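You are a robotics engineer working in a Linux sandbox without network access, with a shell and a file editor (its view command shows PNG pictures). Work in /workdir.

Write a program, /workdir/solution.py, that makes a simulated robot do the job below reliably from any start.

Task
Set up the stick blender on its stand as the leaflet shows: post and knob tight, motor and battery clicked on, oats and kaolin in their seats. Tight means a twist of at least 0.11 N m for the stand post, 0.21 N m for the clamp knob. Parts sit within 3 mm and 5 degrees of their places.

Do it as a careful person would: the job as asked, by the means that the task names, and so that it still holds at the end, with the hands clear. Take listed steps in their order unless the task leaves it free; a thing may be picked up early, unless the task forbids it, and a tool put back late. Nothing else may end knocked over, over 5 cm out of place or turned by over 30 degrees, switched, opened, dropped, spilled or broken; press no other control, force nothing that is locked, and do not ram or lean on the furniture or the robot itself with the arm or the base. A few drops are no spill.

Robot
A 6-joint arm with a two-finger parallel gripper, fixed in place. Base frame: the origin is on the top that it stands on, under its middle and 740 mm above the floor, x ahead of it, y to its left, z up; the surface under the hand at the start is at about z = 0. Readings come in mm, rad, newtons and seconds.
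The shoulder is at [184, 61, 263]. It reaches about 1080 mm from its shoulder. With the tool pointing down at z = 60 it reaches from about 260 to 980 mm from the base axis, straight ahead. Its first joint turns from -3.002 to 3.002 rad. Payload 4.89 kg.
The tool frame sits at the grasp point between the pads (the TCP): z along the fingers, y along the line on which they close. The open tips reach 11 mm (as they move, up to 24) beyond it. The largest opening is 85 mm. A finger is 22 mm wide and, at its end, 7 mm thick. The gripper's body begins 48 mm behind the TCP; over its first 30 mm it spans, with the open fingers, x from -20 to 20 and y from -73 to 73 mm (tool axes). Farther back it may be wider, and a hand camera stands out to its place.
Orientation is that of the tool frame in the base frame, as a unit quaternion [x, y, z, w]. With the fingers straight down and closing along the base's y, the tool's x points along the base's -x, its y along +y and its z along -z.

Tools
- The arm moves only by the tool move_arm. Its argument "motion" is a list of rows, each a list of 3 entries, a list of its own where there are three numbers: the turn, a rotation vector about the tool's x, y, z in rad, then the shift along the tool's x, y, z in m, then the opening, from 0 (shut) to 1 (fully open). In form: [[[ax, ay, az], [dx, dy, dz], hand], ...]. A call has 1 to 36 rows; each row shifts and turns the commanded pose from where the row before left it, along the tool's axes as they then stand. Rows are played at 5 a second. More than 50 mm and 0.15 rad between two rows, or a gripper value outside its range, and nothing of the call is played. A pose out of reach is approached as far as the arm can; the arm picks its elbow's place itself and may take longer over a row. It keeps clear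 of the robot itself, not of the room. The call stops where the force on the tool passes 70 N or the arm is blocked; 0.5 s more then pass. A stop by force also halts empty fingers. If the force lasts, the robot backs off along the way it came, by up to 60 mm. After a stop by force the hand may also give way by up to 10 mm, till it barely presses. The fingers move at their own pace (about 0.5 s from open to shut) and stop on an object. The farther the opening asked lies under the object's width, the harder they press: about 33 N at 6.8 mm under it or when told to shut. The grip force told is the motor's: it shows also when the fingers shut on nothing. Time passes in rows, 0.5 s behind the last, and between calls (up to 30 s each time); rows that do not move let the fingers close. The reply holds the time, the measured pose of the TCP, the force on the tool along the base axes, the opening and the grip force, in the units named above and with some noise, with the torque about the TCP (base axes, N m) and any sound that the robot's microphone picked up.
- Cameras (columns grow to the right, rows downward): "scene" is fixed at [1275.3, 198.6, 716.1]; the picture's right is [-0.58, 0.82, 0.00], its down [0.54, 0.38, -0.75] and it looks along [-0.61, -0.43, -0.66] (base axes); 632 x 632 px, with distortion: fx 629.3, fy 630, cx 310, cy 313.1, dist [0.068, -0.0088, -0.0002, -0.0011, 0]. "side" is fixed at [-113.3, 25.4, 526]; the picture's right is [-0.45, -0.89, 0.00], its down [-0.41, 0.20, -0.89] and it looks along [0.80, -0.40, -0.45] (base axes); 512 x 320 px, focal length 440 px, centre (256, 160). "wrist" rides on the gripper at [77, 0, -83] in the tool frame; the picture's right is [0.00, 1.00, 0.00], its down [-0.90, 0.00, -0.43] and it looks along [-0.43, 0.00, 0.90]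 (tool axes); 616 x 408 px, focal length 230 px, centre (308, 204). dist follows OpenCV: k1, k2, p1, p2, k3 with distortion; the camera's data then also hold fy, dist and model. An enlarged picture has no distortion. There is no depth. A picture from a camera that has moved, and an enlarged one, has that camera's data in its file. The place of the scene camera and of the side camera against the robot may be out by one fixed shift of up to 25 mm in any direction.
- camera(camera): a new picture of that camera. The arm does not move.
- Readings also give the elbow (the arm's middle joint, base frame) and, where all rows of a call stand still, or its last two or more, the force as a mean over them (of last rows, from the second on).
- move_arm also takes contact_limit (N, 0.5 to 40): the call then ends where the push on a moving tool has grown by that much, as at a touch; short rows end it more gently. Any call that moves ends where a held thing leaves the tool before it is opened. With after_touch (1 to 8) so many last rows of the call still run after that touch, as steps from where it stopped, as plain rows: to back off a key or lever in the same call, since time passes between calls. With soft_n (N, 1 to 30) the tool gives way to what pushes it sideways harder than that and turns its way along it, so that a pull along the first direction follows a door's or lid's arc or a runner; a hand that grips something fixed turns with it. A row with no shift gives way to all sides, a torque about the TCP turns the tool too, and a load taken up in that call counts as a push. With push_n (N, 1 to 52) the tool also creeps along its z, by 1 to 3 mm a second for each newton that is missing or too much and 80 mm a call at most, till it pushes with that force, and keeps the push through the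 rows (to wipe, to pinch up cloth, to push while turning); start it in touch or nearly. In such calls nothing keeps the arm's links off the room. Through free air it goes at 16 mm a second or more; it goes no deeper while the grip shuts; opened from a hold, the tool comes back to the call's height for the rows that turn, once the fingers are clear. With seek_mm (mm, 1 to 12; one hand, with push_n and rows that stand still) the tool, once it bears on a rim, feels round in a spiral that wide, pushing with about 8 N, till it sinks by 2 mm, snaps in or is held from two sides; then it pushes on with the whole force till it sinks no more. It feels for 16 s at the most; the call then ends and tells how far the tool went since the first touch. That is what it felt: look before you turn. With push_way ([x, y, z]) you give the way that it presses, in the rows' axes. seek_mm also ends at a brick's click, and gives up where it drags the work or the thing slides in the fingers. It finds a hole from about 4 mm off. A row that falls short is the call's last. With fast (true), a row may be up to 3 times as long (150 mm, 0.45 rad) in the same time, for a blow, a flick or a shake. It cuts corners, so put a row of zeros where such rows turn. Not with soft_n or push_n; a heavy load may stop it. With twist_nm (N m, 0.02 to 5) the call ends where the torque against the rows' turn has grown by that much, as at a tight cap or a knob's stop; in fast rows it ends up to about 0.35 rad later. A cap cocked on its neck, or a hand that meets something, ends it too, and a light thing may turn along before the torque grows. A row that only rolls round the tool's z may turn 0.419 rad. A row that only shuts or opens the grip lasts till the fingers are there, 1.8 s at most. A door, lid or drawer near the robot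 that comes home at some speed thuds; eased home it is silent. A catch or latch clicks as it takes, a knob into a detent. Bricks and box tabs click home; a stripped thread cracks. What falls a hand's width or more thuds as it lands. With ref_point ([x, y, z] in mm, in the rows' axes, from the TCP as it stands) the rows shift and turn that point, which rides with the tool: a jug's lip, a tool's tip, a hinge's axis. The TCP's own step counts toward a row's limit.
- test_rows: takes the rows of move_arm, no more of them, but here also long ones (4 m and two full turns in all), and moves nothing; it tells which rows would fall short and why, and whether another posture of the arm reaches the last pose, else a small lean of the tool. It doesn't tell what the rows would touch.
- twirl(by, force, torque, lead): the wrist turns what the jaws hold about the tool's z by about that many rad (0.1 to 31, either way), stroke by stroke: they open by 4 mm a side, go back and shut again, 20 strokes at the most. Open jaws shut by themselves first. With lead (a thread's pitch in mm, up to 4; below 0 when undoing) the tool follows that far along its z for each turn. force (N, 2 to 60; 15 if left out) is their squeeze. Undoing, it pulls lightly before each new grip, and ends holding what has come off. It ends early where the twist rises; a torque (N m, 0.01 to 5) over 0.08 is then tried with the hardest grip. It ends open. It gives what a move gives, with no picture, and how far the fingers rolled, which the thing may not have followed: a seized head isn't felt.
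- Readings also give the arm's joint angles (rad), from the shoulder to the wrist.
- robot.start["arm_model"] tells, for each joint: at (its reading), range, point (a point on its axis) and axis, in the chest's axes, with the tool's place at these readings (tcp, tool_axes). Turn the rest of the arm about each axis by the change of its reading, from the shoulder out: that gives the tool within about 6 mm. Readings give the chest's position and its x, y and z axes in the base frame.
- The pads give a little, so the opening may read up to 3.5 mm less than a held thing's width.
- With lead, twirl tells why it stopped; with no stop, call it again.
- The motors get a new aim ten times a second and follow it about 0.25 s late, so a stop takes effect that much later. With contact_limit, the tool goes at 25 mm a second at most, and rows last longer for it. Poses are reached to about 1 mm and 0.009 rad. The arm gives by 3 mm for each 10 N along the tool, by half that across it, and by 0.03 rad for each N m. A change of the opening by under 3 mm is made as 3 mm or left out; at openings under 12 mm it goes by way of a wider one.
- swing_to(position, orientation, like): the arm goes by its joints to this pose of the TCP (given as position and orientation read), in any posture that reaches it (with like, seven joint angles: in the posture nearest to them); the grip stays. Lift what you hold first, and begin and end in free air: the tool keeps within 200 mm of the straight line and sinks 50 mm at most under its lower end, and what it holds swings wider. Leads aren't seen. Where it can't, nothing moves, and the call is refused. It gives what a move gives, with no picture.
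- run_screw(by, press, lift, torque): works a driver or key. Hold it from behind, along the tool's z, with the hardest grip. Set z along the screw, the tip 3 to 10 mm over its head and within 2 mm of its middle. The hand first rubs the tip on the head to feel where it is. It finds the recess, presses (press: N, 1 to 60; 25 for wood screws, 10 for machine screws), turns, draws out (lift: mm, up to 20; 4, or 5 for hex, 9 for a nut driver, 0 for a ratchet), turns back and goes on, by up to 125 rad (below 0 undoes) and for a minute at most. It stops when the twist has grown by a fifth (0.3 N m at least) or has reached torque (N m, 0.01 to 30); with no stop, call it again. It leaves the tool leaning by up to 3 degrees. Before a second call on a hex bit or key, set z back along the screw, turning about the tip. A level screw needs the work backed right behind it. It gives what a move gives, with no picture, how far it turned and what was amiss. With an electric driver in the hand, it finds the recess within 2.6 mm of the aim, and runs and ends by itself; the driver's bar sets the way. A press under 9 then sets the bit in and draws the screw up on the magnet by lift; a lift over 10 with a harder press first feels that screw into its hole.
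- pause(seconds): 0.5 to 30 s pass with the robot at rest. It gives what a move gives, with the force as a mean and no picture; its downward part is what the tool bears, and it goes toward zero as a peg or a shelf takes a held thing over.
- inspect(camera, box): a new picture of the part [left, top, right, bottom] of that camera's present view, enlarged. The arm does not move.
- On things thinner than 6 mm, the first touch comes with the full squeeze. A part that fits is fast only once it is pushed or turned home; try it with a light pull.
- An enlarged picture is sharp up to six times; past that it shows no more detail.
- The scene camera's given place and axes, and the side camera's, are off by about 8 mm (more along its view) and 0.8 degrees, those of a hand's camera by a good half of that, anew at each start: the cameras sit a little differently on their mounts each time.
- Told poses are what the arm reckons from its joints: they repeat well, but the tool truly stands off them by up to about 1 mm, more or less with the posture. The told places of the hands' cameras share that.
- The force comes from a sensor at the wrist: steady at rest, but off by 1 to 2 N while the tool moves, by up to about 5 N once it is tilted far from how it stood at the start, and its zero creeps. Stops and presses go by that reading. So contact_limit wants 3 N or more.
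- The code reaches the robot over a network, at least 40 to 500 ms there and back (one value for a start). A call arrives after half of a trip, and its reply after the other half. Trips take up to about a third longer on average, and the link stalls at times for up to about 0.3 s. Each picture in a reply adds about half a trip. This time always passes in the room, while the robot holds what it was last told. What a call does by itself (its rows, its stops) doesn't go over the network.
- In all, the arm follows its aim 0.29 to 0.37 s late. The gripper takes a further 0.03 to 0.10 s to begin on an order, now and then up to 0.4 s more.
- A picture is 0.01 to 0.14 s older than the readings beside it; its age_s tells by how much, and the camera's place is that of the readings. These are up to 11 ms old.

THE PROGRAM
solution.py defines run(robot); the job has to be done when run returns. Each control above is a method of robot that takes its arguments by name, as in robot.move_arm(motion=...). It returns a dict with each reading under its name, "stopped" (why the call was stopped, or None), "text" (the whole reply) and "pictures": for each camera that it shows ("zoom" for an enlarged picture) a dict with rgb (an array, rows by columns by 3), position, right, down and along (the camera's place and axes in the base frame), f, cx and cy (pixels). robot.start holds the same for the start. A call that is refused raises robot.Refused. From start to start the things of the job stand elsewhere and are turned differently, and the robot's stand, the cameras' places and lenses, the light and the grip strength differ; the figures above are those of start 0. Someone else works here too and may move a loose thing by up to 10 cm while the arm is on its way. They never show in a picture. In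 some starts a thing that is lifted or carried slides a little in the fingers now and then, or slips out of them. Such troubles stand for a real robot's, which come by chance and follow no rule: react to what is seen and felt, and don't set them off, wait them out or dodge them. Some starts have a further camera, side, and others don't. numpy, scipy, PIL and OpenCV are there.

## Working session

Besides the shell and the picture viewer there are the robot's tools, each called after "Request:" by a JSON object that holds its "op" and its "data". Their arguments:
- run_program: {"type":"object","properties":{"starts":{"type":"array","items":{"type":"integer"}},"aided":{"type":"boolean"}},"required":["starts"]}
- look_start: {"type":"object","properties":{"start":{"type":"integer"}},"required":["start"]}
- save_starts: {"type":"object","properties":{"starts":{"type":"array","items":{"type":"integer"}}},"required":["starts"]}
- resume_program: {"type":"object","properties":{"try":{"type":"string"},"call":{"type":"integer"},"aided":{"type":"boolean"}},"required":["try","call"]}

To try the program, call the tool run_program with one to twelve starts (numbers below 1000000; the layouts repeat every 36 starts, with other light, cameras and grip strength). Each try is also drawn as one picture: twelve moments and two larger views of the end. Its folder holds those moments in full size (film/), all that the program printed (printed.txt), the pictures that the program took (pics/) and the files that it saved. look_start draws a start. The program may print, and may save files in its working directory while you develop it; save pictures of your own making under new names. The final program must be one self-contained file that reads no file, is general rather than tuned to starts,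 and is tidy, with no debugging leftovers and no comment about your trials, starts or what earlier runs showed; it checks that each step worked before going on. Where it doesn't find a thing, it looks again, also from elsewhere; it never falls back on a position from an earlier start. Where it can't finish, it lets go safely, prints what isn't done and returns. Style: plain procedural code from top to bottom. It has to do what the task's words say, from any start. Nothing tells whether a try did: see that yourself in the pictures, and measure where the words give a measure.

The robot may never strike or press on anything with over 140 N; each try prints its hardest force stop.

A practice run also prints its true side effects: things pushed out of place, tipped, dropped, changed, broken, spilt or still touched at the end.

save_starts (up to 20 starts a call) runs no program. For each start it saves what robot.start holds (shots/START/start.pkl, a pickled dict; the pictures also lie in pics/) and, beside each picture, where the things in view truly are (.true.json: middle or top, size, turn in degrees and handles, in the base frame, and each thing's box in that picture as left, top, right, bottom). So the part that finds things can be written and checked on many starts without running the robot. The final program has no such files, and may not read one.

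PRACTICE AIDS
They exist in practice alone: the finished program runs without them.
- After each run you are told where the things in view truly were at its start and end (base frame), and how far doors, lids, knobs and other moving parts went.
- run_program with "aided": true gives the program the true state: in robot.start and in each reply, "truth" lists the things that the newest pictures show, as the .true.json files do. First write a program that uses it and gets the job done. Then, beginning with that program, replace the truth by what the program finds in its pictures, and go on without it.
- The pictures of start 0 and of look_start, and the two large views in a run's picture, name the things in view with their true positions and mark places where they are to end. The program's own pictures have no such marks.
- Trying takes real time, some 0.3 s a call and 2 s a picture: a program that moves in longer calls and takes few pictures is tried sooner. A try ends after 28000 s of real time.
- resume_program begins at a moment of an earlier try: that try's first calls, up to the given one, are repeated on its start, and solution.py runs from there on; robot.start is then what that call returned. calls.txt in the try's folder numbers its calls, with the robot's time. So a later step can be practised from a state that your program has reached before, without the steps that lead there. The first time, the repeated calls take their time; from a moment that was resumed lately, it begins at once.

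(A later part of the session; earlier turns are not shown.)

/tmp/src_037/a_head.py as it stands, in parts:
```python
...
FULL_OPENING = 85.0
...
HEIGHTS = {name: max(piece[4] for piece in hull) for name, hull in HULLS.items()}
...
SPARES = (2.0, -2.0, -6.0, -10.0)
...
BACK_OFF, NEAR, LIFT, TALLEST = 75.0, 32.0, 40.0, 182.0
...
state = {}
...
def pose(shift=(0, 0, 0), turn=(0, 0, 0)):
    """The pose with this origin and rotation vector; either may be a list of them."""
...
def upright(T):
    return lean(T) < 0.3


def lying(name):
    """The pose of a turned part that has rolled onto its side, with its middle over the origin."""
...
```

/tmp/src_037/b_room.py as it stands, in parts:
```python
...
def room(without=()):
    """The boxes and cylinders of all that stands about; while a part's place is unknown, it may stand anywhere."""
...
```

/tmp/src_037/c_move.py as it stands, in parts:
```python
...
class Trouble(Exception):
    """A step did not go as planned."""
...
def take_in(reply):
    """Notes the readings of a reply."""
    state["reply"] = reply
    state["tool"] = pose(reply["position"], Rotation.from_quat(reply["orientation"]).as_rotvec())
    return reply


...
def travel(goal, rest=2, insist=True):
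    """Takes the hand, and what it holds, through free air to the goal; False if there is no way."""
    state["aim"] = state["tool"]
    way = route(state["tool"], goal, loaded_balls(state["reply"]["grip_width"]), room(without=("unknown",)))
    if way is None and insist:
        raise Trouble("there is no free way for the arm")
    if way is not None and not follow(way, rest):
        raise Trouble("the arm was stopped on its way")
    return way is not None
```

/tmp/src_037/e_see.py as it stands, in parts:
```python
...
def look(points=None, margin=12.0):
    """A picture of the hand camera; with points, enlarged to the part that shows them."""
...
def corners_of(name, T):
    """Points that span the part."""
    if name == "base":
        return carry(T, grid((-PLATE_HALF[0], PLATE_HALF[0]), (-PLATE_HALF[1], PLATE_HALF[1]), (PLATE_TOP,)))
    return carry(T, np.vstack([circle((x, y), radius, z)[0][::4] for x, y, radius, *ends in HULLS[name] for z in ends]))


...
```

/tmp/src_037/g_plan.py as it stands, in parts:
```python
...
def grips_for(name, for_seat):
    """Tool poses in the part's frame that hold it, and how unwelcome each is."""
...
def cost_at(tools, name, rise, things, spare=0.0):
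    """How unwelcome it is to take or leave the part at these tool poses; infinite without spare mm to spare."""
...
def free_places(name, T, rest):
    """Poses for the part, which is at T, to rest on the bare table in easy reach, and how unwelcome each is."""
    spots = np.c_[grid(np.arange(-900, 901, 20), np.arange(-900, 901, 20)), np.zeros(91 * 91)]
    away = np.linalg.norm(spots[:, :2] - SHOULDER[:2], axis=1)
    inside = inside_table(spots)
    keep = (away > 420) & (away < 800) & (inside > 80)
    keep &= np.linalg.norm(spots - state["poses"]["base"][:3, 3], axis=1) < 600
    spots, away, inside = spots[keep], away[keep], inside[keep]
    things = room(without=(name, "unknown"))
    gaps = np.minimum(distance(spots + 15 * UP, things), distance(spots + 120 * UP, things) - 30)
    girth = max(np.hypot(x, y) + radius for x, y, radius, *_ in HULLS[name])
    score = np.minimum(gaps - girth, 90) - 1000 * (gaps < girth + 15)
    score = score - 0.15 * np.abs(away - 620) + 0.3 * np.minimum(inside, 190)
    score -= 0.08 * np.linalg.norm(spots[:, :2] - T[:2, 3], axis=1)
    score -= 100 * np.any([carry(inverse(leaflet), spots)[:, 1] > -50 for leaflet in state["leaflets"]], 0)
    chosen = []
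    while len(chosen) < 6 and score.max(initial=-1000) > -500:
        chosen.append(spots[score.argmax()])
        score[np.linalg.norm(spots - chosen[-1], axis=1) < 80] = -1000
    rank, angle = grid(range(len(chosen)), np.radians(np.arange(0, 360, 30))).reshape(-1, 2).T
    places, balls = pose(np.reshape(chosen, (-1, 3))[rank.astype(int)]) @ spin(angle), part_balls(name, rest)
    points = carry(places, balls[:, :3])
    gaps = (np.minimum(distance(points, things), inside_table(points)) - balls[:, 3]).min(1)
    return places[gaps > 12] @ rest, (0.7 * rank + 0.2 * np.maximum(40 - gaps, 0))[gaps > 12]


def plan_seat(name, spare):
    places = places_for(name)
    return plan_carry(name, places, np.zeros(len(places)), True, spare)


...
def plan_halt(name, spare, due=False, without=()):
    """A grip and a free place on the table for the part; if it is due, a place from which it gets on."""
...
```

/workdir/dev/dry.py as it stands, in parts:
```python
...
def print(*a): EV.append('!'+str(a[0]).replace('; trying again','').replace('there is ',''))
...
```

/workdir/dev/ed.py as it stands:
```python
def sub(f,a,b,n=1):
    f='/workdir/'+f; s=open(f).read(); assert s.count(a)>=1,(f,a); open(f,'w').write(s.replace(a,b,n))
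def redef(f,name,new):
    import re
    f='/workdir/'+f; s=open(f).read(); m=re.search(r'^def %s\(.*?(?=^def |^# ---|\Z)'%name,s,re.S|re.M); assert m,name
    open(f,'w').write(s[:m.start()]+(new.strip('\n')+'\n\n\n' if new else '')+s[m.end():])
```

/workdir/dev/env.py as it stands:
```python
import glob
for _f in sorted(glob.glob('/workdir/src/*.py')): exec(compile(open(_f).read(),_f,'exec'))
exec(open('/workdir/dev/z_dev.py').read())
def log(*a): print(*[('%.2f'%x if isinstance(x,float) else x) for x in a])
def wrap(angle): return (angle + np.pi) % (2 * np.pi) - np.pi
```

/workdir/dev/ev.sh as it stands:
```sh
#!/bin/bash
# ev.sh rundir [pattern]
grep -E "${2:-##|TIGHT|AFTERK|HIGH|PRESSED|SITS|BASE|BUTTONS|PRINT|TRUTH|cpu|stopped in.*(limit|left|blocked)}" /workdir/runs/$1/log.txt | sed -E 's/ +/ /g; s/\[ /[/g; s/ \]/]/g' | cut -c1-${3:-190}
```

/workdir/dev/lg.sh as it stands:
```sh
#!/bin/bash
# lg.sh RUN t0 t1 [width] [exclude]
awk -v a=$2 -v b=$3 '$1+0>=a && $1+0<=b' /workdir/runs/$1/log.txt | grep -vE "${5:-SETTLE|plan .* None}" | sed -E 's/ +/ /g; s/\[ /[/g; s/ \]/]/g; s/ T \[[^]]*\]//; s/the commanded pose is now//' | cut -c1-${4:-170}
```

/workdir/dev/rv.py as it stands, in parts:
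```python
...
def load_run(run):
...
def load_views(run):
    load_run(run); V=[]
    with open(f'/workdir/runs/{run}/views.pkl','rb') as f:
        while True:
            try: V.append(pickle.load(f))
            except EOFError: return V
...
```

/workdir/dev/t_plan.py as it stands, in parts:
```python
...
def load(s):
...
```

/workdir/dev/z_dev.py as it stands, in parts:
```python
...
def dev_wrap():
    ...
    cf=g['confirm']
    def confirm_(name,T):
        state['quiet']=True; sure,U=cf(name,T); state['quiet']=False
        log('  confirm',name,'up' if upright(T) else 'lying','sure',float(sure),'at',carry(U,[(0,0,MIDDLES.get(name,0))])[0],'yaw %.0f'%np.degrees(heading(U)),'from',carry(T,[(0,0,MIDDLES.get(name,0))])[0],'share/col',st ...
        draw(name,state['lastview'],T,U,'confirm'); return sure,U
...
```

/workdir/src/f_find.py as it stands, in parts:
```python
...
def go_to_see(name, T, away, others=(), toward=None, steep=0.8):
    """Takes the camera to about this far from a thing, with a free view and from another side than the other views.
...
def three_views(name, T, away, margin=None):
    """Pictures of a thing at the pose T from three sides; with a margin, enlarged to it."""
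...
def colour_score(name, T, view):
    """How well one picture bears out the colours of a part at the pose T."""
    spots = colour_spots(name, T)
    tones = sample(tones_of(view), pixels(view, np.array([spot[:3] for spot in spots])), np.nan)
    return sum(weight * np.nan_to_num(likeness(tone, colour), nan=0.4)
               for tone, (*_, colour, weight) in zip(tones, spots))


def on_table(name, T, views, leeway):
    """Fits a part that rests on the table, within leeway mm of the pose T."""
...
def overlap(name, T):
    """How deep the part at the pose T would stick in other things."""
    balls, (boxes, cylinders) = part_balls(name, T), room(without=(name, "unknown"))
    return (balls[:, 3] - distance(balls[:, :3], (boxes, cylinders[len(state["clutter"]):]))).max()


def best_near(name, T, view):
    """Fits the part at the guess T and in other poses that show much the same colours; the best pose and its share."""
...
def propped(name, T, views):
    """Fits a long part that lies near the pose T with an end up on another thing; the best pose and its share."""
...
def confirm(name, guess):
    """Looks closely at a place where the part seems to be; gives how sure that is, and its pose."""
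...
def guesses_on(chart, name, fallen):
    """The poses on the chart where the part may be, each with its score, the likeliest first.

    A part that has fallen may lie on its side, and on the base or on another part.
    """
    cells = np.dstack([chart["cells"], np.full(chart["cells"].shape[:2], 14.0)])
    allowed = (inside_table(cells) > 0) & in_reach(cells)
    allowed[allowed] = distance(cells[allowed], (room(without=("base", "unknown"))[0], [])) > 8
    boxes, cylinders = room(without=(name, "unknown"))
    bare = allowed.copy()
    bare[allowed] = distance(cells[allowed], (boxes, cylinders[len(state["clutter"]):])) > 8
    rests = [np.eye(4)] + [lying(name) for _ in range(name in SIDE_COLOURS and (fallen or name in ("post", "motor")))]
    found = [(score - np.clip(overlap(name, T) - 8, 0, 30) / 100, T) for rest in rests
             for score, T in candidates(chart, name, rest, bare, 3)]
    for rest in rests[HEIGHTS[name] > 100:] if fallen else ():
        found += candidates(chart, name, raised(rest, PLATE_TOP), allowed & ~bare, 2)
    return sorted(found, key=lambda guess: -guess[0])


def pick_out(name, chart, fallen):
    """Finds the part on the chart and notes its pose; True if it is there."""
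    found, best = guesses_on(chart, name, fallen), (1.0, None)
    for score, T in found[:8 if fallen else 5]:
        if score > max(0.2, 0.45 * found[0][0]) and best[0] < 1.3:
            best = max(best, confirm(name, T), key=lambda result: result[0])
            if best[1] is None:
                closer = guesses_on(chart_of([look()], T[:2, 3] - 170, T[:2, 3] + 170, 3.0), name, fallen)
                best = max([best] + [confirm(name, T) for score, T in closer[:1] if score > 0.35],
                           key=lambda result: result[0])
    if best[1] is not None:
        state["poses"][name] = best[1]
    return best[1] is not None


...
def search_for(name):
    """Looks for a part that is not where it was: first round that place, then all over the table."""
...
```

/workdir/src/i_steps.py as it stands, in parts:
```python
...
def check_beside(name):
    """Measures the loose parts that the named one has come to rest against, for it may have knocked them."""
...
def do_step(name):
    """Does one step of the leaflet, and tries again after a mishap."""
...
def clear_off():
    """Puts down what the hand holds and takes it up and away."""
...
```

Request:
{"op": "run_program", "data": {"starts": [226,227,228], "aided": true}}

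```text
start 226: the program ran to its end; ended at 3098 s after 972 calls; force stops 0; side effects: none; picture: runs/038_start226/film.png
truly, at the start (base frame, mm): blender stand base middle [655.0, -145.0, 15.0], turned 88.0 degrees; blending jug middle [915.0, -370.0, 60.0], turned 75.0 degrees; stand blender shaft middle [884.0, -184.0, 90.0], turned -169.0 degrees; splash lid middle [454.0, -403.0, 17.0], turned -170.0 degrees; holder arm middle [317.0, -181.0, 7.0], turned -91.0 degrees; oats dose jar middle [377.0, -549.0, 28.0], turned -66.0 degrees; kaolin dose jar middle [305.0, -363.0, 28.0], turned -141.0 degrees; stand post middle [453.0, -106.0, 13.0], turned 101.0 degrees; clamp knob middle [529.0, -156.0, 11.0], turned 7.0 degrees; blender motor middle [756.0, -403.0, 23.0], turned -55.0 degrees; battery pack middle [490.0, -282.0, 22.0], turned 3.0 degrees; letter n block middle [205.0, -248.0, 12.0], turned -90.0 degrees; letter a block middle [205.0, -183.0, 12.0], turned 180.0 degrees; letter l block middle [150.0, -248.0, 12.0], turned 0.0 degrees; letter t block middle [150.0, -183.0, 12.0], turned 180.0 degrees; lock wedge middle [95.0, -293.0, 11.0], turned 180.0 degrees
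truly, at the end (base frame, mm): 
truly, parts that move: light switch rocker turns from -7 (shut) to 7 (open) degrees: 7 at the start, 7 to 7 on the way, 7 at the end; door lever turns from 0 (shut) to 40 (open) degrees: -0 at the start, -0 to -0 on the way, -0 at the end

start 227: the program ran to its end; ended at 3384 s after 1597 calls; force stops 0; side effects: none; picture: runs/038_start227/film.png
truly, at the start (base frame, mm): blender stand base middle [714.0, -312.0, 15.0], turned -88.0 degrees; blending jug middle [951.0, -369.0, 60.0], turned -2.0 degrees; stand blender shaft middle [882.0, -216.0, 90.0], turned -175.0 degrees; splash lid middle [430.0, -413.0, 17.0], turned 180.0 degrees; holder arm middle [340.0, -240.0, 7.0], turned 31.0 degrees; oats dose jar middle [567.0, -224.0, 28.0], turned -3.0 degrees; kaolin dose jar middle [628.0, -132.0, 28.0], turned 27.0 degrees; stand post middle [523.0, -289.0, 13.0], turned 146.0 degrees; clamp knob middle [552.0, -112.0, 11.0], turned 104.0 degrees; blender motor middle [745.0, -117.0, 23.0], turned -23.0 degrees; battery pack middle [403.0, -101.0, 22.0], turned 153.0 degrees
truly, at the end (base frame, mm): blender stand base middle [714.0, -312.0, 15.0], turned -88.0 degrees; blending jug middle [951.0, -369.0, 60.0], turned -2.0 degrees; stand blender shaft middle [768.0, -392.0, 34.0], turned -83.0 degrees; splash lid middle [639.0, -249.0, 38.0], turned -117.0 degrees; holder arm middle [634.0, -195.0, 40.0], turned -35.0 degrees; oats dose jar middle [564.0, -224.0, 28.0], turned -6.0 degrees; kaolin dose jar middle [627.0, -132.0, 28.0], turned 26.0 degrees; stand post middle [539.0, -339.0, 88.0], turned 14.0 degrees; clamp knob middle [480.0, -99.0, 11.0], turned -126.0 degrees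; blender motor middle [746.0, -113.0, 23.0], turned 67.0 degrees; battery pack middle [679.0, -328.0, 42.0], turned 126.0 degrees
truly, parts that move: light switch rocker turns from -7 (shut) to 7 (open) degrees: 7 at the start, 7 to 7 on the way, 7 at the end; door lever turns from 0 (shut) to 40 (open) degrees: -0 at the start, -0 to -0 on the way, -0 at the end

start 228: the program ran to its end; ended at 2916 s after 932 calls; force stops 0; side effects: bl motor on the floor; bl kaolin was dropped, not set down; bl shaft was dropped, not set down; bl motor was dropped, not set down; picture: runs/038_start228/film.png
truly, at the start (base frame, mm): blender stand base middle [766.0, -321.0, 15.0], turned 179.0 degrees; blending jug middle [1023.0, -434.0, 60.0], turned 103.0 degrees; stand blender shaft middle [903.0, -136.0, 90.0], turned -176.0 degrees; splash lid middle [553.0, -362.0, 17.0], turned 88.0 degrees; holder arm middle [435.0, -135.0, 7.0], turned 101.0 degrees; oats dose jar middle [434.0, -525.0, 28.0], turned 35.0 degrees; kaolin dose jar middle [428.0, -292.0, 28.0], turned 92.0 degrees; stand post middle [429.0, -359.0, 16.0], turned -91.0 degrees; clamp knob middle [511.0, -223.0, 11.0], turned 168.0 degrees; blender motor middle [1016.0, -86.0, 23.0], turned -47.0 degrees; battery pack middle [712.0, -126.0, 22.0], turned 112.0 degrees; letter n block middle [305.0, -248.0, 12.0], turned -90.0 degrees; letter l block middle [250.0, -248.0, 12.0], turned 0.0 degrees; soap stamp leaflet middle [135.0, -517.0, 133.0], turned 180.0 degrees; lock wedge middle [195.0, -293.0, 11.0], turned 180.0 degrees; letter a block middle [305.0, -183.0, 12.0], turned 180.0 degrees
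truly, at the end (base frame, mm): blender stand base middle [766.0, -321.0, 15.0], turned 179.0 degrees; blending jug middle [1023.0, -434.0, 60.0], turned 103.0 degrees; stand blender shaft middle [864.0, -352.0, 29.0], turned -60.0 degrees; splash lid middle [553.0, -362.0, 17.0], turned 88.0 degrees; holder arm middle [435.0, -135.0, 7.0], turned 101.0 degrees; oats dose jar middle [489.0, -44.0, 24.0], turned 142.0 degrees; kaolin dose jar middle [840.0, -119.0, 28.0], turned 119.0 degrees; stand post middle [819.0, -323.0, 35.0], turned 87.0 degrees; clamp knob middle [511.0, -223.0, 11.0], turned 168.0 degrees; blender motor middle [636.0, 243.0, -717.0], turned 60.0 degrees; battery pack middle [681.0, -120.0, 22.0], turned 111.0 degrees
truly, parts that move: light switch rocker turns from -7 (shut) to 7 (open) degrees: 7 at the start, 7 to 7 on the way, 7 at the end
```

```bash
cd /workdir; for s in 226 227 228; do echo == $s; dev/ev.sh 038_start$s "## DROP|## FOUND|## RESULT|cpu|Trace" 170; done
```

```text
== 226
 219.3 ## DROP shaft [644.5 -50.22 0.]
1150.0 ## RESULT shaft FAILED the shaft is not to be found [644. -49. 114. -166. 0.]
1208.4 ## DROP post [694.17 -198.7 0.]
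2135.6 ## RESULT post FAILED the post is not to be found [693. -199. 104. 102. 0.]
2185.6 ## DROP kaolin [718.21 -49.47 0.]
2226.8 ## FOUND kaolin [719.37 -58.53 43.5] 0.00 truth [717. -49. 52. -108. 0.]
2466.8 ## RESULT kaolin FAILED the kaolin could not be taken [717. -49. 52. -108. 0.]
2466.8 ## FOUND kaolin [715.93 -48.87 43.5] 0.00 truth [717. -49. 52. -108. 0.]
2691.7 ## RESULT kaolin FAILED the kaolin could not be taken [717. -49. 52. -108. 0.]
2736.6 ## DROP oats [724.43 -108.48 0.]
2948.5 ## RESULT oats FAILED the oats is not to be found [795. -195. 28. 145. 180.]
2989.7 ## DROP knob [632.29 -177.63 0.]
3017.0 ## FOUND knob [573.79 -160.43 26.5] 0.00 truth [573. -162. 27. 169. 180.]
3076.7 ## RESULT knob ok [600. -361. 11. 177. 180.]
3076.7 ## RESULT holder not taken there is no way to take the holder
3091.6 ## FOUND holder [281.39 -180.9 7.] 0.00 truth [317. -181. 7. -91. 0.]
3091.6 ## RESULT holder FAILED there is no way to take the holder [317. -181. 7. -91. 0.]
3091.6 ## FOUND holder [281.39 -180.9 7.] 0.00 truth [317. -181. 7. -91. 0.]
3091.6 ## RESULT holder FAILED there is no way to take the holder [317. -181. 7. -91. 0.]
3097.9 cpu 1589.85 rss 457
== 227
 200.6 ## DROP shaft [677.38 -386.38 0.]
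 896.9 ## RESULT shaft FAILED the shaft is not to be found [768. -392. 34. -83. 97.]
 951.0 ## DROP post [778.91 -275.33 0.]
 984.9 ## FOUND post [500.65 -299.1 88.] 0.00 truth [500. -299. 88. 14. 0.]
1038.8 ## RESULT post ok [539. -339. 88. 14. 0.]
1078.0 ## DROP lid [652.17 -246.69 0.]
1170.0 ## RESULT lid FAILED the lid is not to be found [638. -248. 38. -116. 18.]
1209.9 ## DROP holder [666.24 -263.83 0.]
1393.4 ## RESULT holder FAILED the holder is not to be found [634. -195. 40. -35. 83.]
1434.4 ## DROP battery [680.3 -320.45 0.]
1530.2 ## FOUND battery [679.48 -330.71 38.] 0.00 truth [679. -328. 42. 126. 11.]
2372.0 ## RESULT battery FAILED the battery could not be taken [679. -328. 42. 126. 11.]
2372.0 ## FOUND battery [679.25 -330.67 38.] 0.00 truth [679. -328. 42. 126. 11.]
3277.6 ## RESULT battery FAILED the battery could not be taken [679. -328. 42. 126. 11.]
3311.8 ## DROP knob [764.46 -202.51 0.]
3328.9 ## FOUND knob [696.68 -144.85 10.5] 0.00 truth [697. -145. 11. -35. 0.]
3381.0 ## RESULT knob ok [480. -99. 11. -126. 0.]
3384.3 cpu 1299.60 rss 461
== 228
 243.5 ## DROP shaft [724.94 -359.9 0.]
 639.6 ## FOUND shaft [420.09 -364.61 38.25] 94.10 truth [864. -352. 29. -64. 99.]
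1166.8 ## RESULT shaft FAILED the shaft is not to be found [864. -352. 29. -64. 99.]
1206.3 ## DROP post [723.86 -355.09 0.]
1978.9 ## RESULT post FAILED the post is not to be found [815. -294. 35. -80. 90.]
2021.2 ## DROP battery [751.05 -239.88 0.]
2037.7 ## FOUND battery [750.7 -240.3 38.] 0.00 truth [751. -240. 38. 112. 0.]
2091.7 ## RESULT battery ok [681. -120. 22. 111. 0.]
2135.9 ## DROP oats [751.75 -304.33 0.]
2200.4 ## RESULT oats FAILED the arm was stopped on its way [489. -44. 24. 142. 90.]
2203.1 ## RESULT oats FAILED the arm was stopped on its way [489. -44. 24. 142. 90.]
2238.8 ## DROP motor [815.46 -242.6 0.]
2802.6 ## RESULT motor FAILED the motor is not to be found [636. 243. -717. 60. 90.]
2847.5 ## DROP kaolin [708.85 -351.89 0.]
2859.9 ## FOUND kaolin [684.07 -366.35 43.33] 0.23 truth [684. -366. 44. 89. 0.]
2912.2 ## RESULT kaolin ok [840. -119. 28. 119. 0.]
2916.0 cpu 1727.92 rss 462
```

View /workdir/runs/038_start227/film.png

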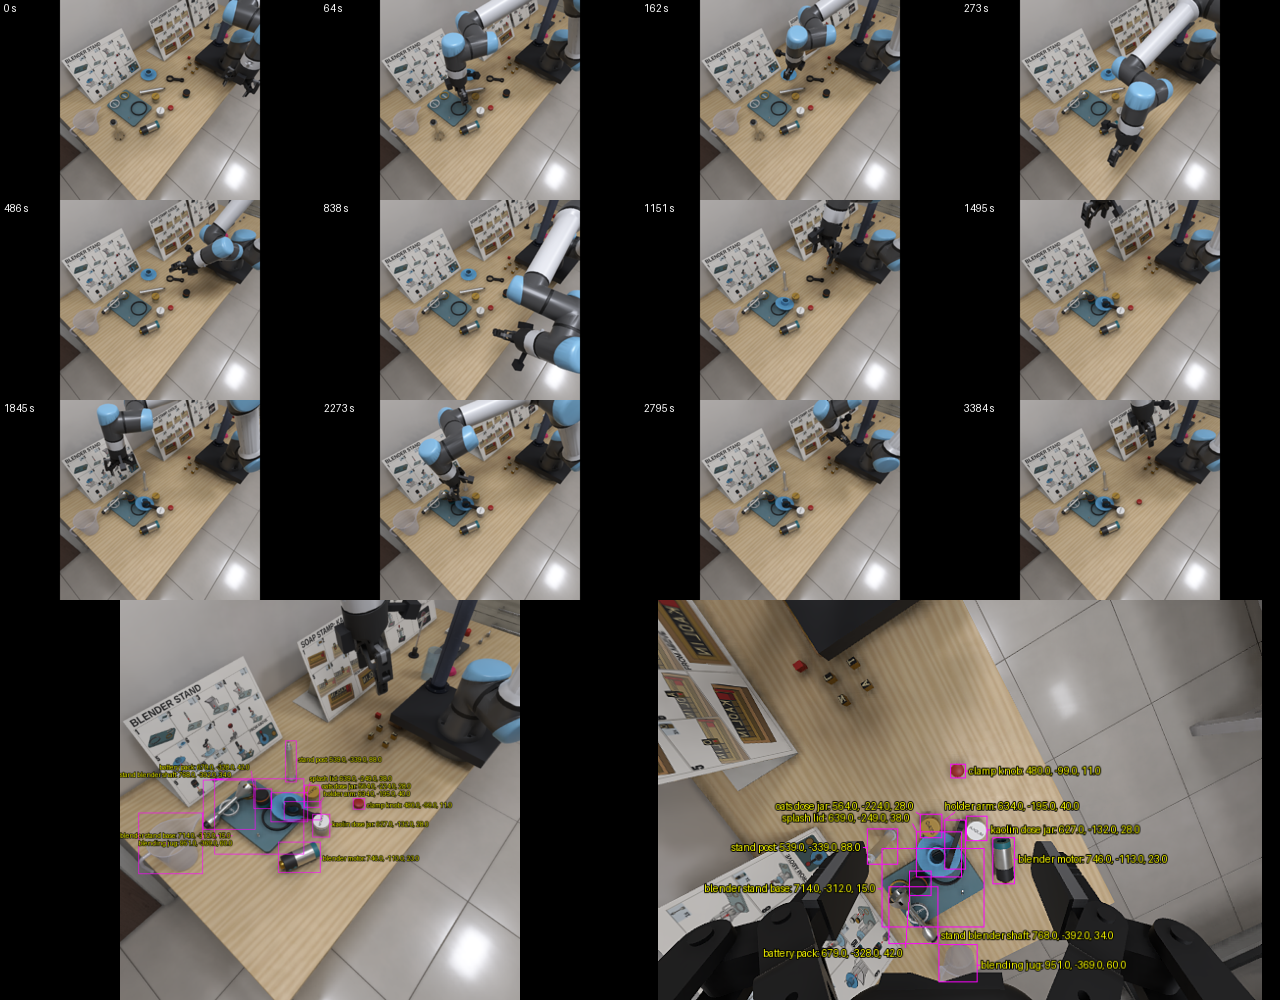

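```bash
cd /workdir; f(){ grep -a "confirm" runs/038_start$1/log.txt | awk -v a=$2 -v b=$3 '$1>a && $1<b' | cut -c1-135; }; echo 228 shaft; f 228 243 640; echo 227 shaft; f 227 200 620 | head -14; echo 228 post; f 228 1206 1700 | head -14;  dev/lg.sh 038_start228 2150 2204 200 | grep -v fit | tail -12
```

```text
228 shaft
 261.8   confirm shaft up sure 0.44 at [ 561.52 -144.83  150.  ] yaw 0 from [ 550.94 -134.9   150.  ] share/col 0.19 0.50
 261.8   confirm shaft up sure 0.46 at [ 580.65 -140.29  150.  ] yaw 0 from [ 572.94 -145.9   150.  ] share/col 0.19 0.63
 269.8   confirm shaft up sure -0.57 at [1036.22  -59.42  150.  ] yaw 0 from [1039.94  -44.9   150.  ] share/col 0.14 -0.03
 273.6   confirm shaft up sure 0.32 at [1121.84   41.01  150.  ] yaw 0 from [1124.94   55.1   150.  ] share/col 0.13 0.25
 280.9   confirm shaft up sure 0.13 at [ 507.67 -549.46  150.  ] yaw 0 from [ 493.94 -560.9   150.  ] share/col 0.19 0.20
 305.4   confirm shaft lying sure 0.48 at [ 637.88 -395.7    33.96] yaw 173 from [ 506.94 -406.9    33.96] share/col 0.20 0.34
 330.1   confirm shaft lying sure -0.95 at [ 507.89 -235.1    33.96] yaw -144 from [ 424.94 -293.9    33.96] share/col 0.22 -0.02
 360.4   confirm shaft lying sure 0.49 at [ 393.18 -352.61   33.96] yaw -6 from [ 532.64 -354.82   33.96] share/col 0.38 0.39
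 386.9   confirm shaft lying sure -1.77 at [1041.   -375.95   33.96] yaw -94 from [1036.94 -398.9    33.96] share/col 0.23 -0.09
 400.9   confirm shaft up sure 0.34 at [1113.96 -424.88  150.  ] yaw 0 from [1124.94 -433.51  150.  ] share/col 0.18 0.10
 446.6   confirm shaft up sure -0.12 at [ 573.52 -281.64  150.  ] yaw 0 from [ 580. -293.  150.] share/col 0.13 -0.04
 446.6   confirm shaft up sure 0.25 at [ 672.5  -219.16  150.  ] yaw 0 from [ 677. -208.  150.] share/col 0.23 0.60
 453.3   confirm shaft up sure 0.42 at [255.38  81.36 150.  ] yaw 0 from [244.  71. 150.] share/col 0.18 0.28
 453.3   confirm shaft up sure 0.46 at [310.47  73.14 150.  ] yaw 0 from [305.  81. 150.] share/col 0.19 0.41
 461.3   confirm shaft up sure 0.24 at [1130.3  -130.27  150.  ] yaw 0 from [1124. -133.  150.] share/col 0.10 0.24
 461.3   confirm shaft up sure 0.70 at [ 998.21 -140.88  150.  ] yaw 0 from [1005. -129.  150.] share/col 0.29 0.60
 461.3   confirm shaft lying sure -0.35 at [930.97 -25.24  33.96] yaw -47 from [1028.   -101.     33.96] share/col 0.27 0.17
 461.3   confirm shaft up sure 0.68 at [ 997.58 -141.29  150.  ] yaw 0 from [1003.3  -128.92  150.  ] share/col 0.28 0.60
 500.9   confirm shaft lying sure 0.82 at [ 383.13 -358.77   33.96] yaw -7 from [ 476.   -361.     33.96] share/col 0.34 0.50
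 541.1   confirm shaft lying sure 1.02 at [ 360.73 -356.97   33.96] yaw -7 from [ 343.66 -358.47   33.96] share/col 0.43 0.47
 579.9   confirm shaft lying sure 0.42 at [ 474.74 -128.07   17.96] yaw -168 from [ 352.   -145.     17.96] share/col 0.31 0.37
 605.8   confirm shaft lying sure -0.37 at [ 399.09 -348.17   17.96] yaw -3 from [ 332.   -345.     17.96] share/col 0.38 0.12
 622.8   confirm shaft lying sure -0.73 at [ 501.26 -234.98   17.96] yaw -138 from [ 428.   -325.     17.96] share/col 0.19 0.09
227 shaft
 219.7   confirm shaft lying sure -0.68 at [ 584.96 -131.87   33.96] yaw -0 from [ 761.38 -125.38   33.96] share/col 0.31 0.14
 234.2   confirm shaft up sure 0.02 at [ 486.45 -165.3   150.  ] yaw 0 from [ 480.77 -178.38  150.  ] share/col 0.14 0.01
 239.5   confirm shaft up sure 0.40 at [ 994.67 -273.02  150.  ] yaw 0 from [1001.38 -263.38  150.  ] share/col 0.17 0.13
 244.4   confirm shaft lying sure -1.05 at [ 949.3  -399.72   17.96] yaw 179 from [1017.38 -418.38   17.96] share/col 0.24 0.22
 258.6   confirm shaft up sure 0.28 at [997.41 -51.48 150.  ] yaw 0 from [1001.38  -65.38  150.  ] share/col 0.16 0.08
 283.1   confirm shaft lying sure 0.72 at [968.08 106.8   17.96] yaw -179 from [1023.38   88.62   17.96] share/col 0.30 0.30
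 311.2   confirm shaft lying sure -0.79 at [1001.33 -562.15   33.96] yaw 93 from [ 986.38 -404.38   33.96] share/col 0.26 -0.24
 311.2   confirm shaft up sure 0.51 at [ 826.11 -426.05  150.  ] yaw 0 from [ 838.91 -422.72  150.  ] share/col 0.29 0.15
 327.9   confirm shaft up sure 0.29 at [ 981.06 -210.4   150.  ] yaw 0 from [ 992.38 -197.38  150.  ] share/col 0.12 0.10
 327.9   confirm shaft up sure 0.32 at [1038.96 -146.57  150.  ] yaw 0 from [1029.38 -157.38  150.  ] share/col 0.14 0.32
 335.1   confirm shaft lying sure -0.71 at [1009.5  -566.34   17.96] yaw 93 from [ 986.38 -476.38   17.96] share/col 0.26 -0.21
 335.1   confirm shaft lying sure -0.08 at [1027.28 -491.71   17.96] yaw -14 from [1015.91 -470.72   17.96] share/col 0.16 -0.02
 335.1   confirm shaft lying sure -0.73 at [1009.43 -566.45   17.96] yaw 93 from [ 986.38 -416.38   17.96] share/col 0.25 -0.22
 375.1   confirm shaft lying sure -1.77 at [1075.38 -420.44   33.96] yaw 168 from [ 922.91 -395.72   33.96] share/col 0.24 0.11
228 post
1229.0   confirm post up sure 0.16 at [ 416.13 -687.05   84.  ] yaw 0 from [ 405.86 -673.09   84.  ] share/col 0.12 0.13
1236.1   confirm post lying sure -1.81 at [1051.03 -411.4    29.27] yaw 85 from [1041.86 -427.09   29.27] share/col 0.24 -0.07
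1248.8   confirm post lying sure -0.15 at [ 887.58 -276.9    29.27] yaw -92 from [ 872.9  -336.86   29.27] share/col 0.27 -0.05
1278.7   confirm post lying sure 0.62 at [ 583.09 -487.46   13.27] yaw -178 from [ 585.86 -472.09   13.27] share/col 0.51 0.43
1296.7   confirm post lying sure -0.36 at [ 777.82 -299.17   29.27] yaw 9 from [ 712.09 -304.13   29.27] share/col 0.39 -0.11
1309.6   confirm post lying sure -1.25 at [ 426.43 -680.68   13.27] yaw 1 from [ 408.86 -673.09   13.27] share/col 0.26 -0.38
1309.6   confirm post up sure 0.52 at [ 332.07 -598.03   84.  ] yaw 0 from [ 332.63 -598.13   84.  ] share/col 0.22 0.46
1309.6   confirm post up sure 0.30 at [ 438.29 -661.8    84.  ] yaw 0 from [ 444.86 -673.09   84.  ] share/col 0.12 0.16
1324.7   confirm post up sure 0.35 at [ 292.68 -597.36   84.  ] yaw 0 from [ 289.86 -594.09   84.  ] share/col 0.15 0.32
1332.7   confirm post lying sure -1.31 at [1048.51 -433.55   29.27] yaw 94 from [1041.86 -463.09   29.27] share/col 0.20 0.09
1345.2   confirm post up sure -1.28 at [ 904.   -380.59   84.  ] yaw 0 from [ 894.82 -392.32   84.  ] share/col 0.18 -0.38
1349.8   confirm post lying sure -0.42 at [ 468.69 -250.37   13.27] yaw -147 from [ 462.86 -259.09   13.27] share/col 0.22 0.34
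1375.8   confirm post lying sure 0.67 at [ 372.62 -161.56   29.27] yaw 9 from [ 412.26 -156.19   29.27] share/col 0.28 0.26
1394.9   confirm post up sure -1.64 at [1031.66 -487.78   84.  ] yaw 0 from [1038.86 -484.09   84.  ] share/col 0.16 -0.14
2180.4 confirm oats lying sure 0.54 at [905.39 -330.65 24.05] yaw -156 from [913.75 -340.33 24.05] share/col 0.26 0.16
2184.9 travel<go_to_see [1007.7 -248.3 275.7] F [1.22, -0.59, -1.3] w 85.20 
2184.9 confirm oats lying sure 0.21 at [1078.35 -474.93 24.05] yaw 167 from [1087.72 -472.57 24.05] share/col 0.19 0.06
2191.4 travel<go_to_see [897.4 -282.4 298.7] F [-2.33, 0.16, -1.71] w 85.20 
2191.4 confirm oats lying sure -0.77 at [1056.06 -132.2 24.05] yaw 138 from [1057.75 -142.33 24.05] share/col 0.24 0.06
2191.4 confirm oats lying sure -0.40 at [1027.32 -116.61 40.05] yaw 135 from [1028.96 -123.55 40.05] share/col 0.32 0.43
2200.4 travel<go_to_see [359. -320.4 741.8] F [-0.4, -0.9, -1.9] w 85.20 out of reach, approached as far as the arm can: row 19 (row 19: the arm would meet the robot's body; short by 
2200.4 ## RESULT oats FAILED the arm was stopped on its way [489. -44. 24. 142. 90.]
2200.4 ## search_for oats
2203.1 travel<go_to_see [359.3 -320.5 741.8] F [-0.7, -0.9, -1.8] w 85.20 out of reach, approached as far as the arm can: row 1 (row 1: the arm would meet the robot's body; short by 45
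2203.1 ## RESULT oats FAILED the arm was stopped on its way [489. -44. 24. 142. 90.]
2203.1 plan motor pick [1007.52 -78.04 28.8] [0.18 -0.19 -0.97] place [838.66 -99.22 28.8] [0.22 -0.13 -0.97] 1.28
```

```bash
cd /workdir; cat > /tmp/t.py <<'EOF'
exec(open('/workdir/dev/rv.py').read())
load_run('038_start226')
print([(*map(int,c[0][:2]),round(c[2]),round(2*c[3])) for c in state['clutter']])
print({n:T[:3,3].round().tolist() for n,T in state['poses'].items()})
T=state['poses']['holder']; print(len(free_places('holder',T,np.eye(4))[0]))
g,c=grips_for('holder',False)
for sp in SPARES: print(sp,np.isfinite(cost_at(T@g,'holder',LIFT,room(without=('holder',)),sp)).sum(), plan_seat('holder',sp) is not None, plan_halt('holder',sp) is not None)
EOF
timeout 100 python3 /tmp/t.py; dev/lg.sh 038_start226 3076 3080 150 | head; ls -d runs/*_start{10,46,82,190} 2>/dev/null | tr '\n' ' '
```

```text
[(644, -49, 40, 60), (693, -199, 40, 60), (795, -195, 40, 60)]
{'base': [656.0, -145.0, 0.0], 'lid': [455.0, -403.0, 0.0], 'jug': [917.0, -365.0, 0.0], 'motor': [724.0, -356.0, 23.0], 'battery': [491.0, -283.0, 0.0], 'kaolin': [716.0, -49.0, 16.0], 'knob': [600.0, -360.0, 0.0], 'holder': [281.0, -181.0, 0.0]}
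0
3076.7 set_opening<open_wide [598.3 -358.8 104.8] F [-2.67, 3.16, 0.45] w 85.30 
3076.7 ## RESULT knob ok [600. -361. 11. 177. 180.]
3076.7 ## RESULT holder not taken there is no way to take the holder
3076.7 ## search_for holder
runs/014_start46 runs/021_start10 runs/023_start82 runs/032_start190 Traceback (most recent call last):
  File "/tmp/t.py", line 7, in <module>
    for sp in SPARES: print(sp,np.isfinite(cost_at(T@g,'holder',LIFT,room(without=('holder',)),sp)).sum(), plan_seat('holder',sp) is not None, plan_halt('holder',sp) is not None)
                                                                                                           ~~~~~~~~~^^^^^^^^^^^^^
  File "/workdir/src/g_plan.py", line 166, in plan_seat
    places = places_for(name)
  File "/workdir/src/i_steps.py", line 13, in places_for
    under = poses[UNDER[name]]
            ~~~~~^^^^^^^^^^^^^
KeyError: 'shaft'
```

```bash
cd /workdir; cat > /tmp/e1.py <<'EOF'
exec(open('/workdir/dev/ed.py').read())
F='src/f_find.py'
redef(F,'confirm','''def confirm(name, guess, fallen):
    """Looks closely at a place where the part seems to be; gives how sure that is, and its pose."""
    long = not upright(guess) and HEIGHTS[name] > 100
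    go_to_see(name, guess, 340)
    view = look(corners_of(name, guess), 75 if name == "jug" or long else 35)
    T, share = best_near(name, guess, view)
    if long:
        view = look(corners_of(name, T), 20)
        T, share = on_table(name, T, [view], 6)
    colours = colour_score(name, T, view)
    if fallen and long and name != "jug" and colours > 0.35 and 0.3 < share < 0.6:
        aslant, found = propped(name, guess, three_views(name, guess, 340, 75))
        if found > 0.6:
            T, share = aslant, found
    needed = 0.58 if corners_of(name, guess)[:, 2].min() > 8 else 0.3 if name == "jug" else 0.42
    return min(share / needed, colours / 0.3) - max(overlap(name, T) - 8, 0) / 15, T
''')
sub(F,'confirm(name, T), key','confirm(name, T, fallen), key')
sub(F,'[confirm(name, T) for score','[confirm(name, T, fallen) for score')
sub(F,'''    for rest in rests[HEIGHTS[name] > 100:] if fallen else ():''','''    for rest in rests[HEIGHTS[name] > 100:] if fallen and name != "jug" else ():''')
sub('src/g_plan.py','''    score = np.minimum(gaps - girth, 90) - 1000 * (gaps < girth + 15)
''','''    score = np.minimum(gaps - girth, 90) - 250 * (gaps < girth + 15) - 1000 * (gaps < min(girth, 60) + 15)
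''')
sub('src/c_move.py','''        raise Trouble("the arm was stopped on its way")
''','''        if insist or "out of reach" not in state["reply"]["stopped"]:
            raise Trouble("the arm was stopped on its way")
        return False
''')
sub('dev/z_dev.py','def confirm_(name,T):','def confirm_(name,T,*a):')
sub('dev/z_dev.py','sure,U=cf(name,T);','sure,U=cf(name,T,*a);')
EOF
python3 /tmp/e1.py; sed -n '/^def take_in/,/^def move/p' src/c_move.py
cat > /tmp/t.py <<'EOF'
exec(open('/workdir/dev/rv.py').read())
load_run('038_start226'); print(len(free_places('holder',state['poses']['holder'],np.eye(4))[0]))
for n in ('shaft','post','motor','battery','knob','oats'): print(n,corners_of(n,lying(n))[:,2].min().round(1),end='; ')
print(corners_of('jug',lying('jug'))[:,2].min())
V=load_views('037_start224'); state['poses']=dict(V[92]['poses'])
pickle.dump({k:v for k,v in state.items() if k not in('reply',)},open('/tmp/st224.pkl','wb')); print(state['done'],state['fastened'],state['told_shift'])
import base64,zlib
blob=base64.b64encode(zlib.compress(open('/tmp/st224.pkl','rb').read())).decode()
open('/workdir/dev/y_resume.py','w').write('''
def run(robot):
    import base64,zlib
    state.clear(); state.update(pickle.loads(zlib.decompress(base64.b64decode("%s"))))
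    state.update(robot=robot,held=None,unknown=False,opening=FULL_OPENING)
    take_in(robot.start); state["aim"]=state["tool"]
    state["poses"]["shaft"]=pose((863,-148,0))
    robot.start["pictures"]=PICS
    search_for("shaft"); check_beside("shaft"); do_step("shaft"); clear_off()
PICS={"scene":%r,"wrist":{"rgb":np.zeros((408,616,3)),"f":%r}}
'''%(blob,{k:v for k,v in json.load(open('/workdir/runs/037_start224/pics/000_scene.json')).items() if k in('position','along')},json.load(open('/workdir/runs/037_start224/pics/000_wrist.json'))['f']))
EOF
dev/build.sh z_dev.py; python3 /tmp/t.py; dev/build.sh y_resume.py z_dev.py; awk '$2>608 && $2<618' runs/037_start224/calls.txt | cut -c1-100
```

```text
def take_in(reply):
    """Notes the readings of a reply."""
    state["reply"] = reply
    state["tool"] = pose(reply["position"], Rotation.from_quat(reply["orientation"]).as_rotvec())
    return reply


def straight(start, end, step=45.0, angle=0.14):
    """Tool poses along the straight way from start to end, a row apart."""
    turn, shift = turn_of(inverse(start) @ end), end[:3, 3] - start[:3, 3]
    count = max(1, int(np.ceil(max(np.linalg.norm(shift) / step, np.linalg.norm(turn) / angle) - 1e-6)))
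    share = np.arange(1, count + 1)[:, None] / count
    return pose(share * shift) @ start @ pose(turn=share * turn)


def swung(start, end):
    """Tool poses along the way on which all joints turn evenly, a row apart."""
    first, last = joints_for(np.array([start, end]))[0]
    fine = tool_at(first + np.linspace(0, 1, 241)[:, None] * (last - first))
    steps = inverse(fine[:-1]) @ fine[1:]
    length = np.r_[0, np.cumsum(np.maximum(np.linalg.norm(steps[:, :3, 3], axis=1) / 44,
                                           np.linalg.norm(turn_of(steps), axis=1) / 0.135))]
    count = max(1, int(np.ceil(length[-1])))
    share = np.interp(np.linspace(0, length[-1], count + 1)[1:], length, np.linspace(0, 1, 241))
    return tool_at(first + share[:, None] * (last - first))


def rows_for(way):
    steps = inverse(np.concatenate([[state["aim"]], way[:-1]])) @ way
    opening = float(np.clip(state["opening"] / FULL_OPENING, 0, 1))
    return [[turn.tolist(), (step[:3, 3] / 1000).tolist(), opening] for turn, step in zip(turn_of(steps), steps)]


def holding():
    """Whether the fingers still stand as wide as the part that they were shut on."""
    name = state["held"][0]
    return state["reply"]["grip_width"] > WIDTHS[name] - (2 if name == "jug" else 5)


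def follow(way, rest=0, **options):
    """Plays the tool poses and then rests for some rows; True if the whole way was gone."""
    way = np.concatenate([way] + [way[-1:]] * rest)
    for first in range(0, len(way), 36):
        piece = way[first:first + 36]
        reply = take_in(state["robot"].move_arm(motion=rows_for(piece), **options))
        cut_short = bool(reply["stopped"]) or "out of reach" in reply["text"]
        state["aim"] = state["tool"] if cut_short or "push_n" in options else piece[-1]
        if state["held"] and ("left the tool" in reply["text"] or not holding()):
            raise Trouble(f"the {state['held'][0]} has left the fingers")
        if cut_short:
            return False
    return True


def move(target, step=45.0, rest=0, **options):
53
shaft -1.2; post -0.0; motor -0.0; battery -0.0; knob -0.4; oats -0.1; -47.07356074926573
['post', 'jug'] {'post'} [-0.98  0.45 -0.76 -0.1   0.14 -0.81]
265 610.3 s move_arm
266 611.9 s pause
267 613.3 s move_arm
268 615.4 s move_arm
269 616.7 s move_arm
270 616.9 s camera
```

```bash
cd /workdir; cat > /tmp/e1.py <<'EOF'
exec(open('/workdir/dev/ed.py').read())
sub('src/c_move.py','''if insist or "out of reach" not in state["reply"]["stopped"]:''','''if insist or state["reply"]["stopped"]:''')
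EOF
python3 /tmp/e1.py; dev/build.sh y_resume.py z_dev.py; sed -n '/^def travel/,$p' src/c_move.py
```

```text
def travel(goal, rest=2, insist=True):
    """Takes the hand, and what it holds, through free air to the goal; False if there is no way."""
    state["aim"] = state["tool"]
    way = route(state["tool"], goal, loaded_balls(state["reply"]["grip_width"]), room(without=("unknown",)))
    if way is None and insist:
        raise Trouble("there is no free way for the arm")
    if way is not None and not follow(way, rest):
        if insist or state["reply"]["stopped"]:
            raise Trouble("the arm was stopped on its way")
        return False
    return way is not None
```

Request:
{"op": "resume_program", "data": {"try": "037_start224", "call": 269, "aided": true}}

```text
start 224: the program ran to its end; ended at 867 s after 99 calls; force stops 0; side effects: none; picture: runs/039_start224/film.png
truly, at the start (base frame, mm): blender stand base middle [747.0, -268.0, 15.0], turned 180.0 degrees; blending jug middle [992.0, -262.0, 60.0], turned -171.0 degrees; stand blender shaft middle [932.0, -88.0, 90.0], turned 176.0 degrees; splash lid middle [555.0, -363.0, 17.0], turned -177.0 degrees; holder arm middle [486.0, -90.0, 7.0], turned 85.0 degrees; oats dose jar middle [445.0, -471.0, 28.0], turned -125.0 degrees; kaolin dose jar middle [493.0, -254.0, 28.0], turned -74.0 degrees; stand post middle [802.0, -98.0, 13.0], turned 148.0 degrees; clamp knob middle [771.0, -387.0, 11.0], turned -2.0 degrees; blender motor middle [1052.0, -81.0, 23.0], turned -47.0 degrees; battery pack middle [659.0, -111.0, 22.0], turned 167.0 degrees; letter n block middle [305.0, -198.0, 12.0], turned -90.0 degrees; blender stand leaflet middle [764.0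, -546.0, 133.0], turned -179.0 degrees; letter a block middle [305.0, -133.0, 12.0], turned 180.0 degrees; letter l block middle [250.0, -198.0, 12.0], turned 0.0 degrees; lock wedge middle [195.0, -243.0, 11.0], turned 180.0 degrees
truly, at the end (base frame, mm): blender stand base middle [748.0, -268.0, 15.0], turned -180.0 degrees; blending jug middle [810.0, -243.0, 76.0], turned 180.0 degrees; stand blender shaft middle [805.0, -243.0, 110.0], turned -85.0 degrees; splash lid middle [555.0, -363.0, 17.0], turned -177.0 degrees; holder arm middle [486.0, -90.0, 7.0], turned 85.0 degrees; oats dose jar middle [445.0, -471.0, 28.0], turned -125.0 degrees; kaolin dose jar middle [493.0, -254.0, 28.0], turned -74.0 degrees; stand post middle [805.0, -328.0, 104.0], turned -111.0 degrees; clamp knob middle [771.0, -387.0, 11.0], turned -2.0 degrees; blender motor middle [1060.0, -73.0, 23.0], turned 43.0 degrees; battery pack middle [659.0, -111.0, 22.0], turned 167.0 degrees
truly, parts that move: light switch rocker turns from -7 (shut) to 7 (open) degrees: 7 at the start, 7 to 7 on the way, 7 at the end
```

```bash
cd /workdir; dev/ev.sh 039_start224 "##|PRINT|confirm|TRUTH|SITS|plan|cpu" 170
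```

```text
 616.7 ## search_for shaft
 628.3 confirm shaft up sure 0.26 at [877.88 151.54 150.] yaw 0 from [878. 152. 150.] share/col 0.11 0.29
 632.4 confirm shaft up sure 0.27 at [714.2 138.27 150.] yaw 0 from [717. 150. 150.] share/col 0.12 0.17
 636.2 confirm shaft up sure 0.34 at [1126.17 149.24 150.] yaw 0 from [1127. 149. 150.] share/col 0.14 0.30
 636.2 confirm shaft up sure 0.59 at [1124.5 70.47 150.] yaw 0 from [1125. 69. 150.] share/col 0.25 0.41
 641.6 confirm shaft lying sure 0.57 at [735.34 158.22 17.96] yaw -1 from [761. 149. 17.96] share/col 0.24 0.23
 654.6 confirm shaft up sure 0.32 at [1075.45 135.99 150.] yaw 0 from [1067.62 147. 150.] share/col 0.15 0.10
 658.3 confirm shaft lying sure 0.04 at [930.49 -66.73 33.96] yaw 9 from [1040. -55. 33.96] share/col 0.37 0.32
 686.1 confirm shaft lying sure 1.27 at [1058.42 -32.34 60.6] yaw 21 from [1039.66 -31.53 33.96] share/col 0.38 0.59
 707.4 confirm shaft lying sure -0.57 at [928.1 140.71 17.96] yaw 180 from [905. 149. 17.96] share/col 0.21 -0.17
 707.4 confirm shaft lying sure -0.57 at [919.6 140.28 17.96] yaw 179 from [848. 149. 17.96] share/col 0.18 -0.17
 731.8 confirm shaft up sure 0.52 at [742.4 -420.78 150.] yaw 0 from [746. -427. 150.] share/col 0.32 0.16
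 735.3 confirm shaft lying sure -2.17 at [680.82 -139.79 33.96] yaw -48 from [743. -187. 33.96] share/col 0.23 -0.10
 747.8 ## do_step shaft
 747.8 plan shaft None 0.03
 747.8 plan shaft pick [1058.42 -32.34 60.6] [0.57 -0.31 -0.76] place [580. 40. 150.] [0. 0.97 0.26] 0.49
 747.8 plan shaft pick [580. 40. 156.] [0. -0. -1.] place [805.12 -242.63 176.] [0. -0. -1.] 0.76
 774.7 ## set_down
 802.9 plan shaft pick [580. 40. 156.] [0. -0. -1.] place [805.12 -242.63 176.] [0. -0. -1.] 0.90
 861.1 SITS shaft True [-0.47 -0.16 0.1] [-0.15 -0.14 -75.] pose [805.59 -242.47 20.1] truth [805. -243. 110. -85. 0.]
 861.1 SITS shaft True [-0.47 -0.16 0.1] [-0.15 -0.14 -75.] pose [805.59 -242.47 20.1] truth [805. -243. 110. -85. 0.]
 867.4 cpu 112.73 rss 397
```

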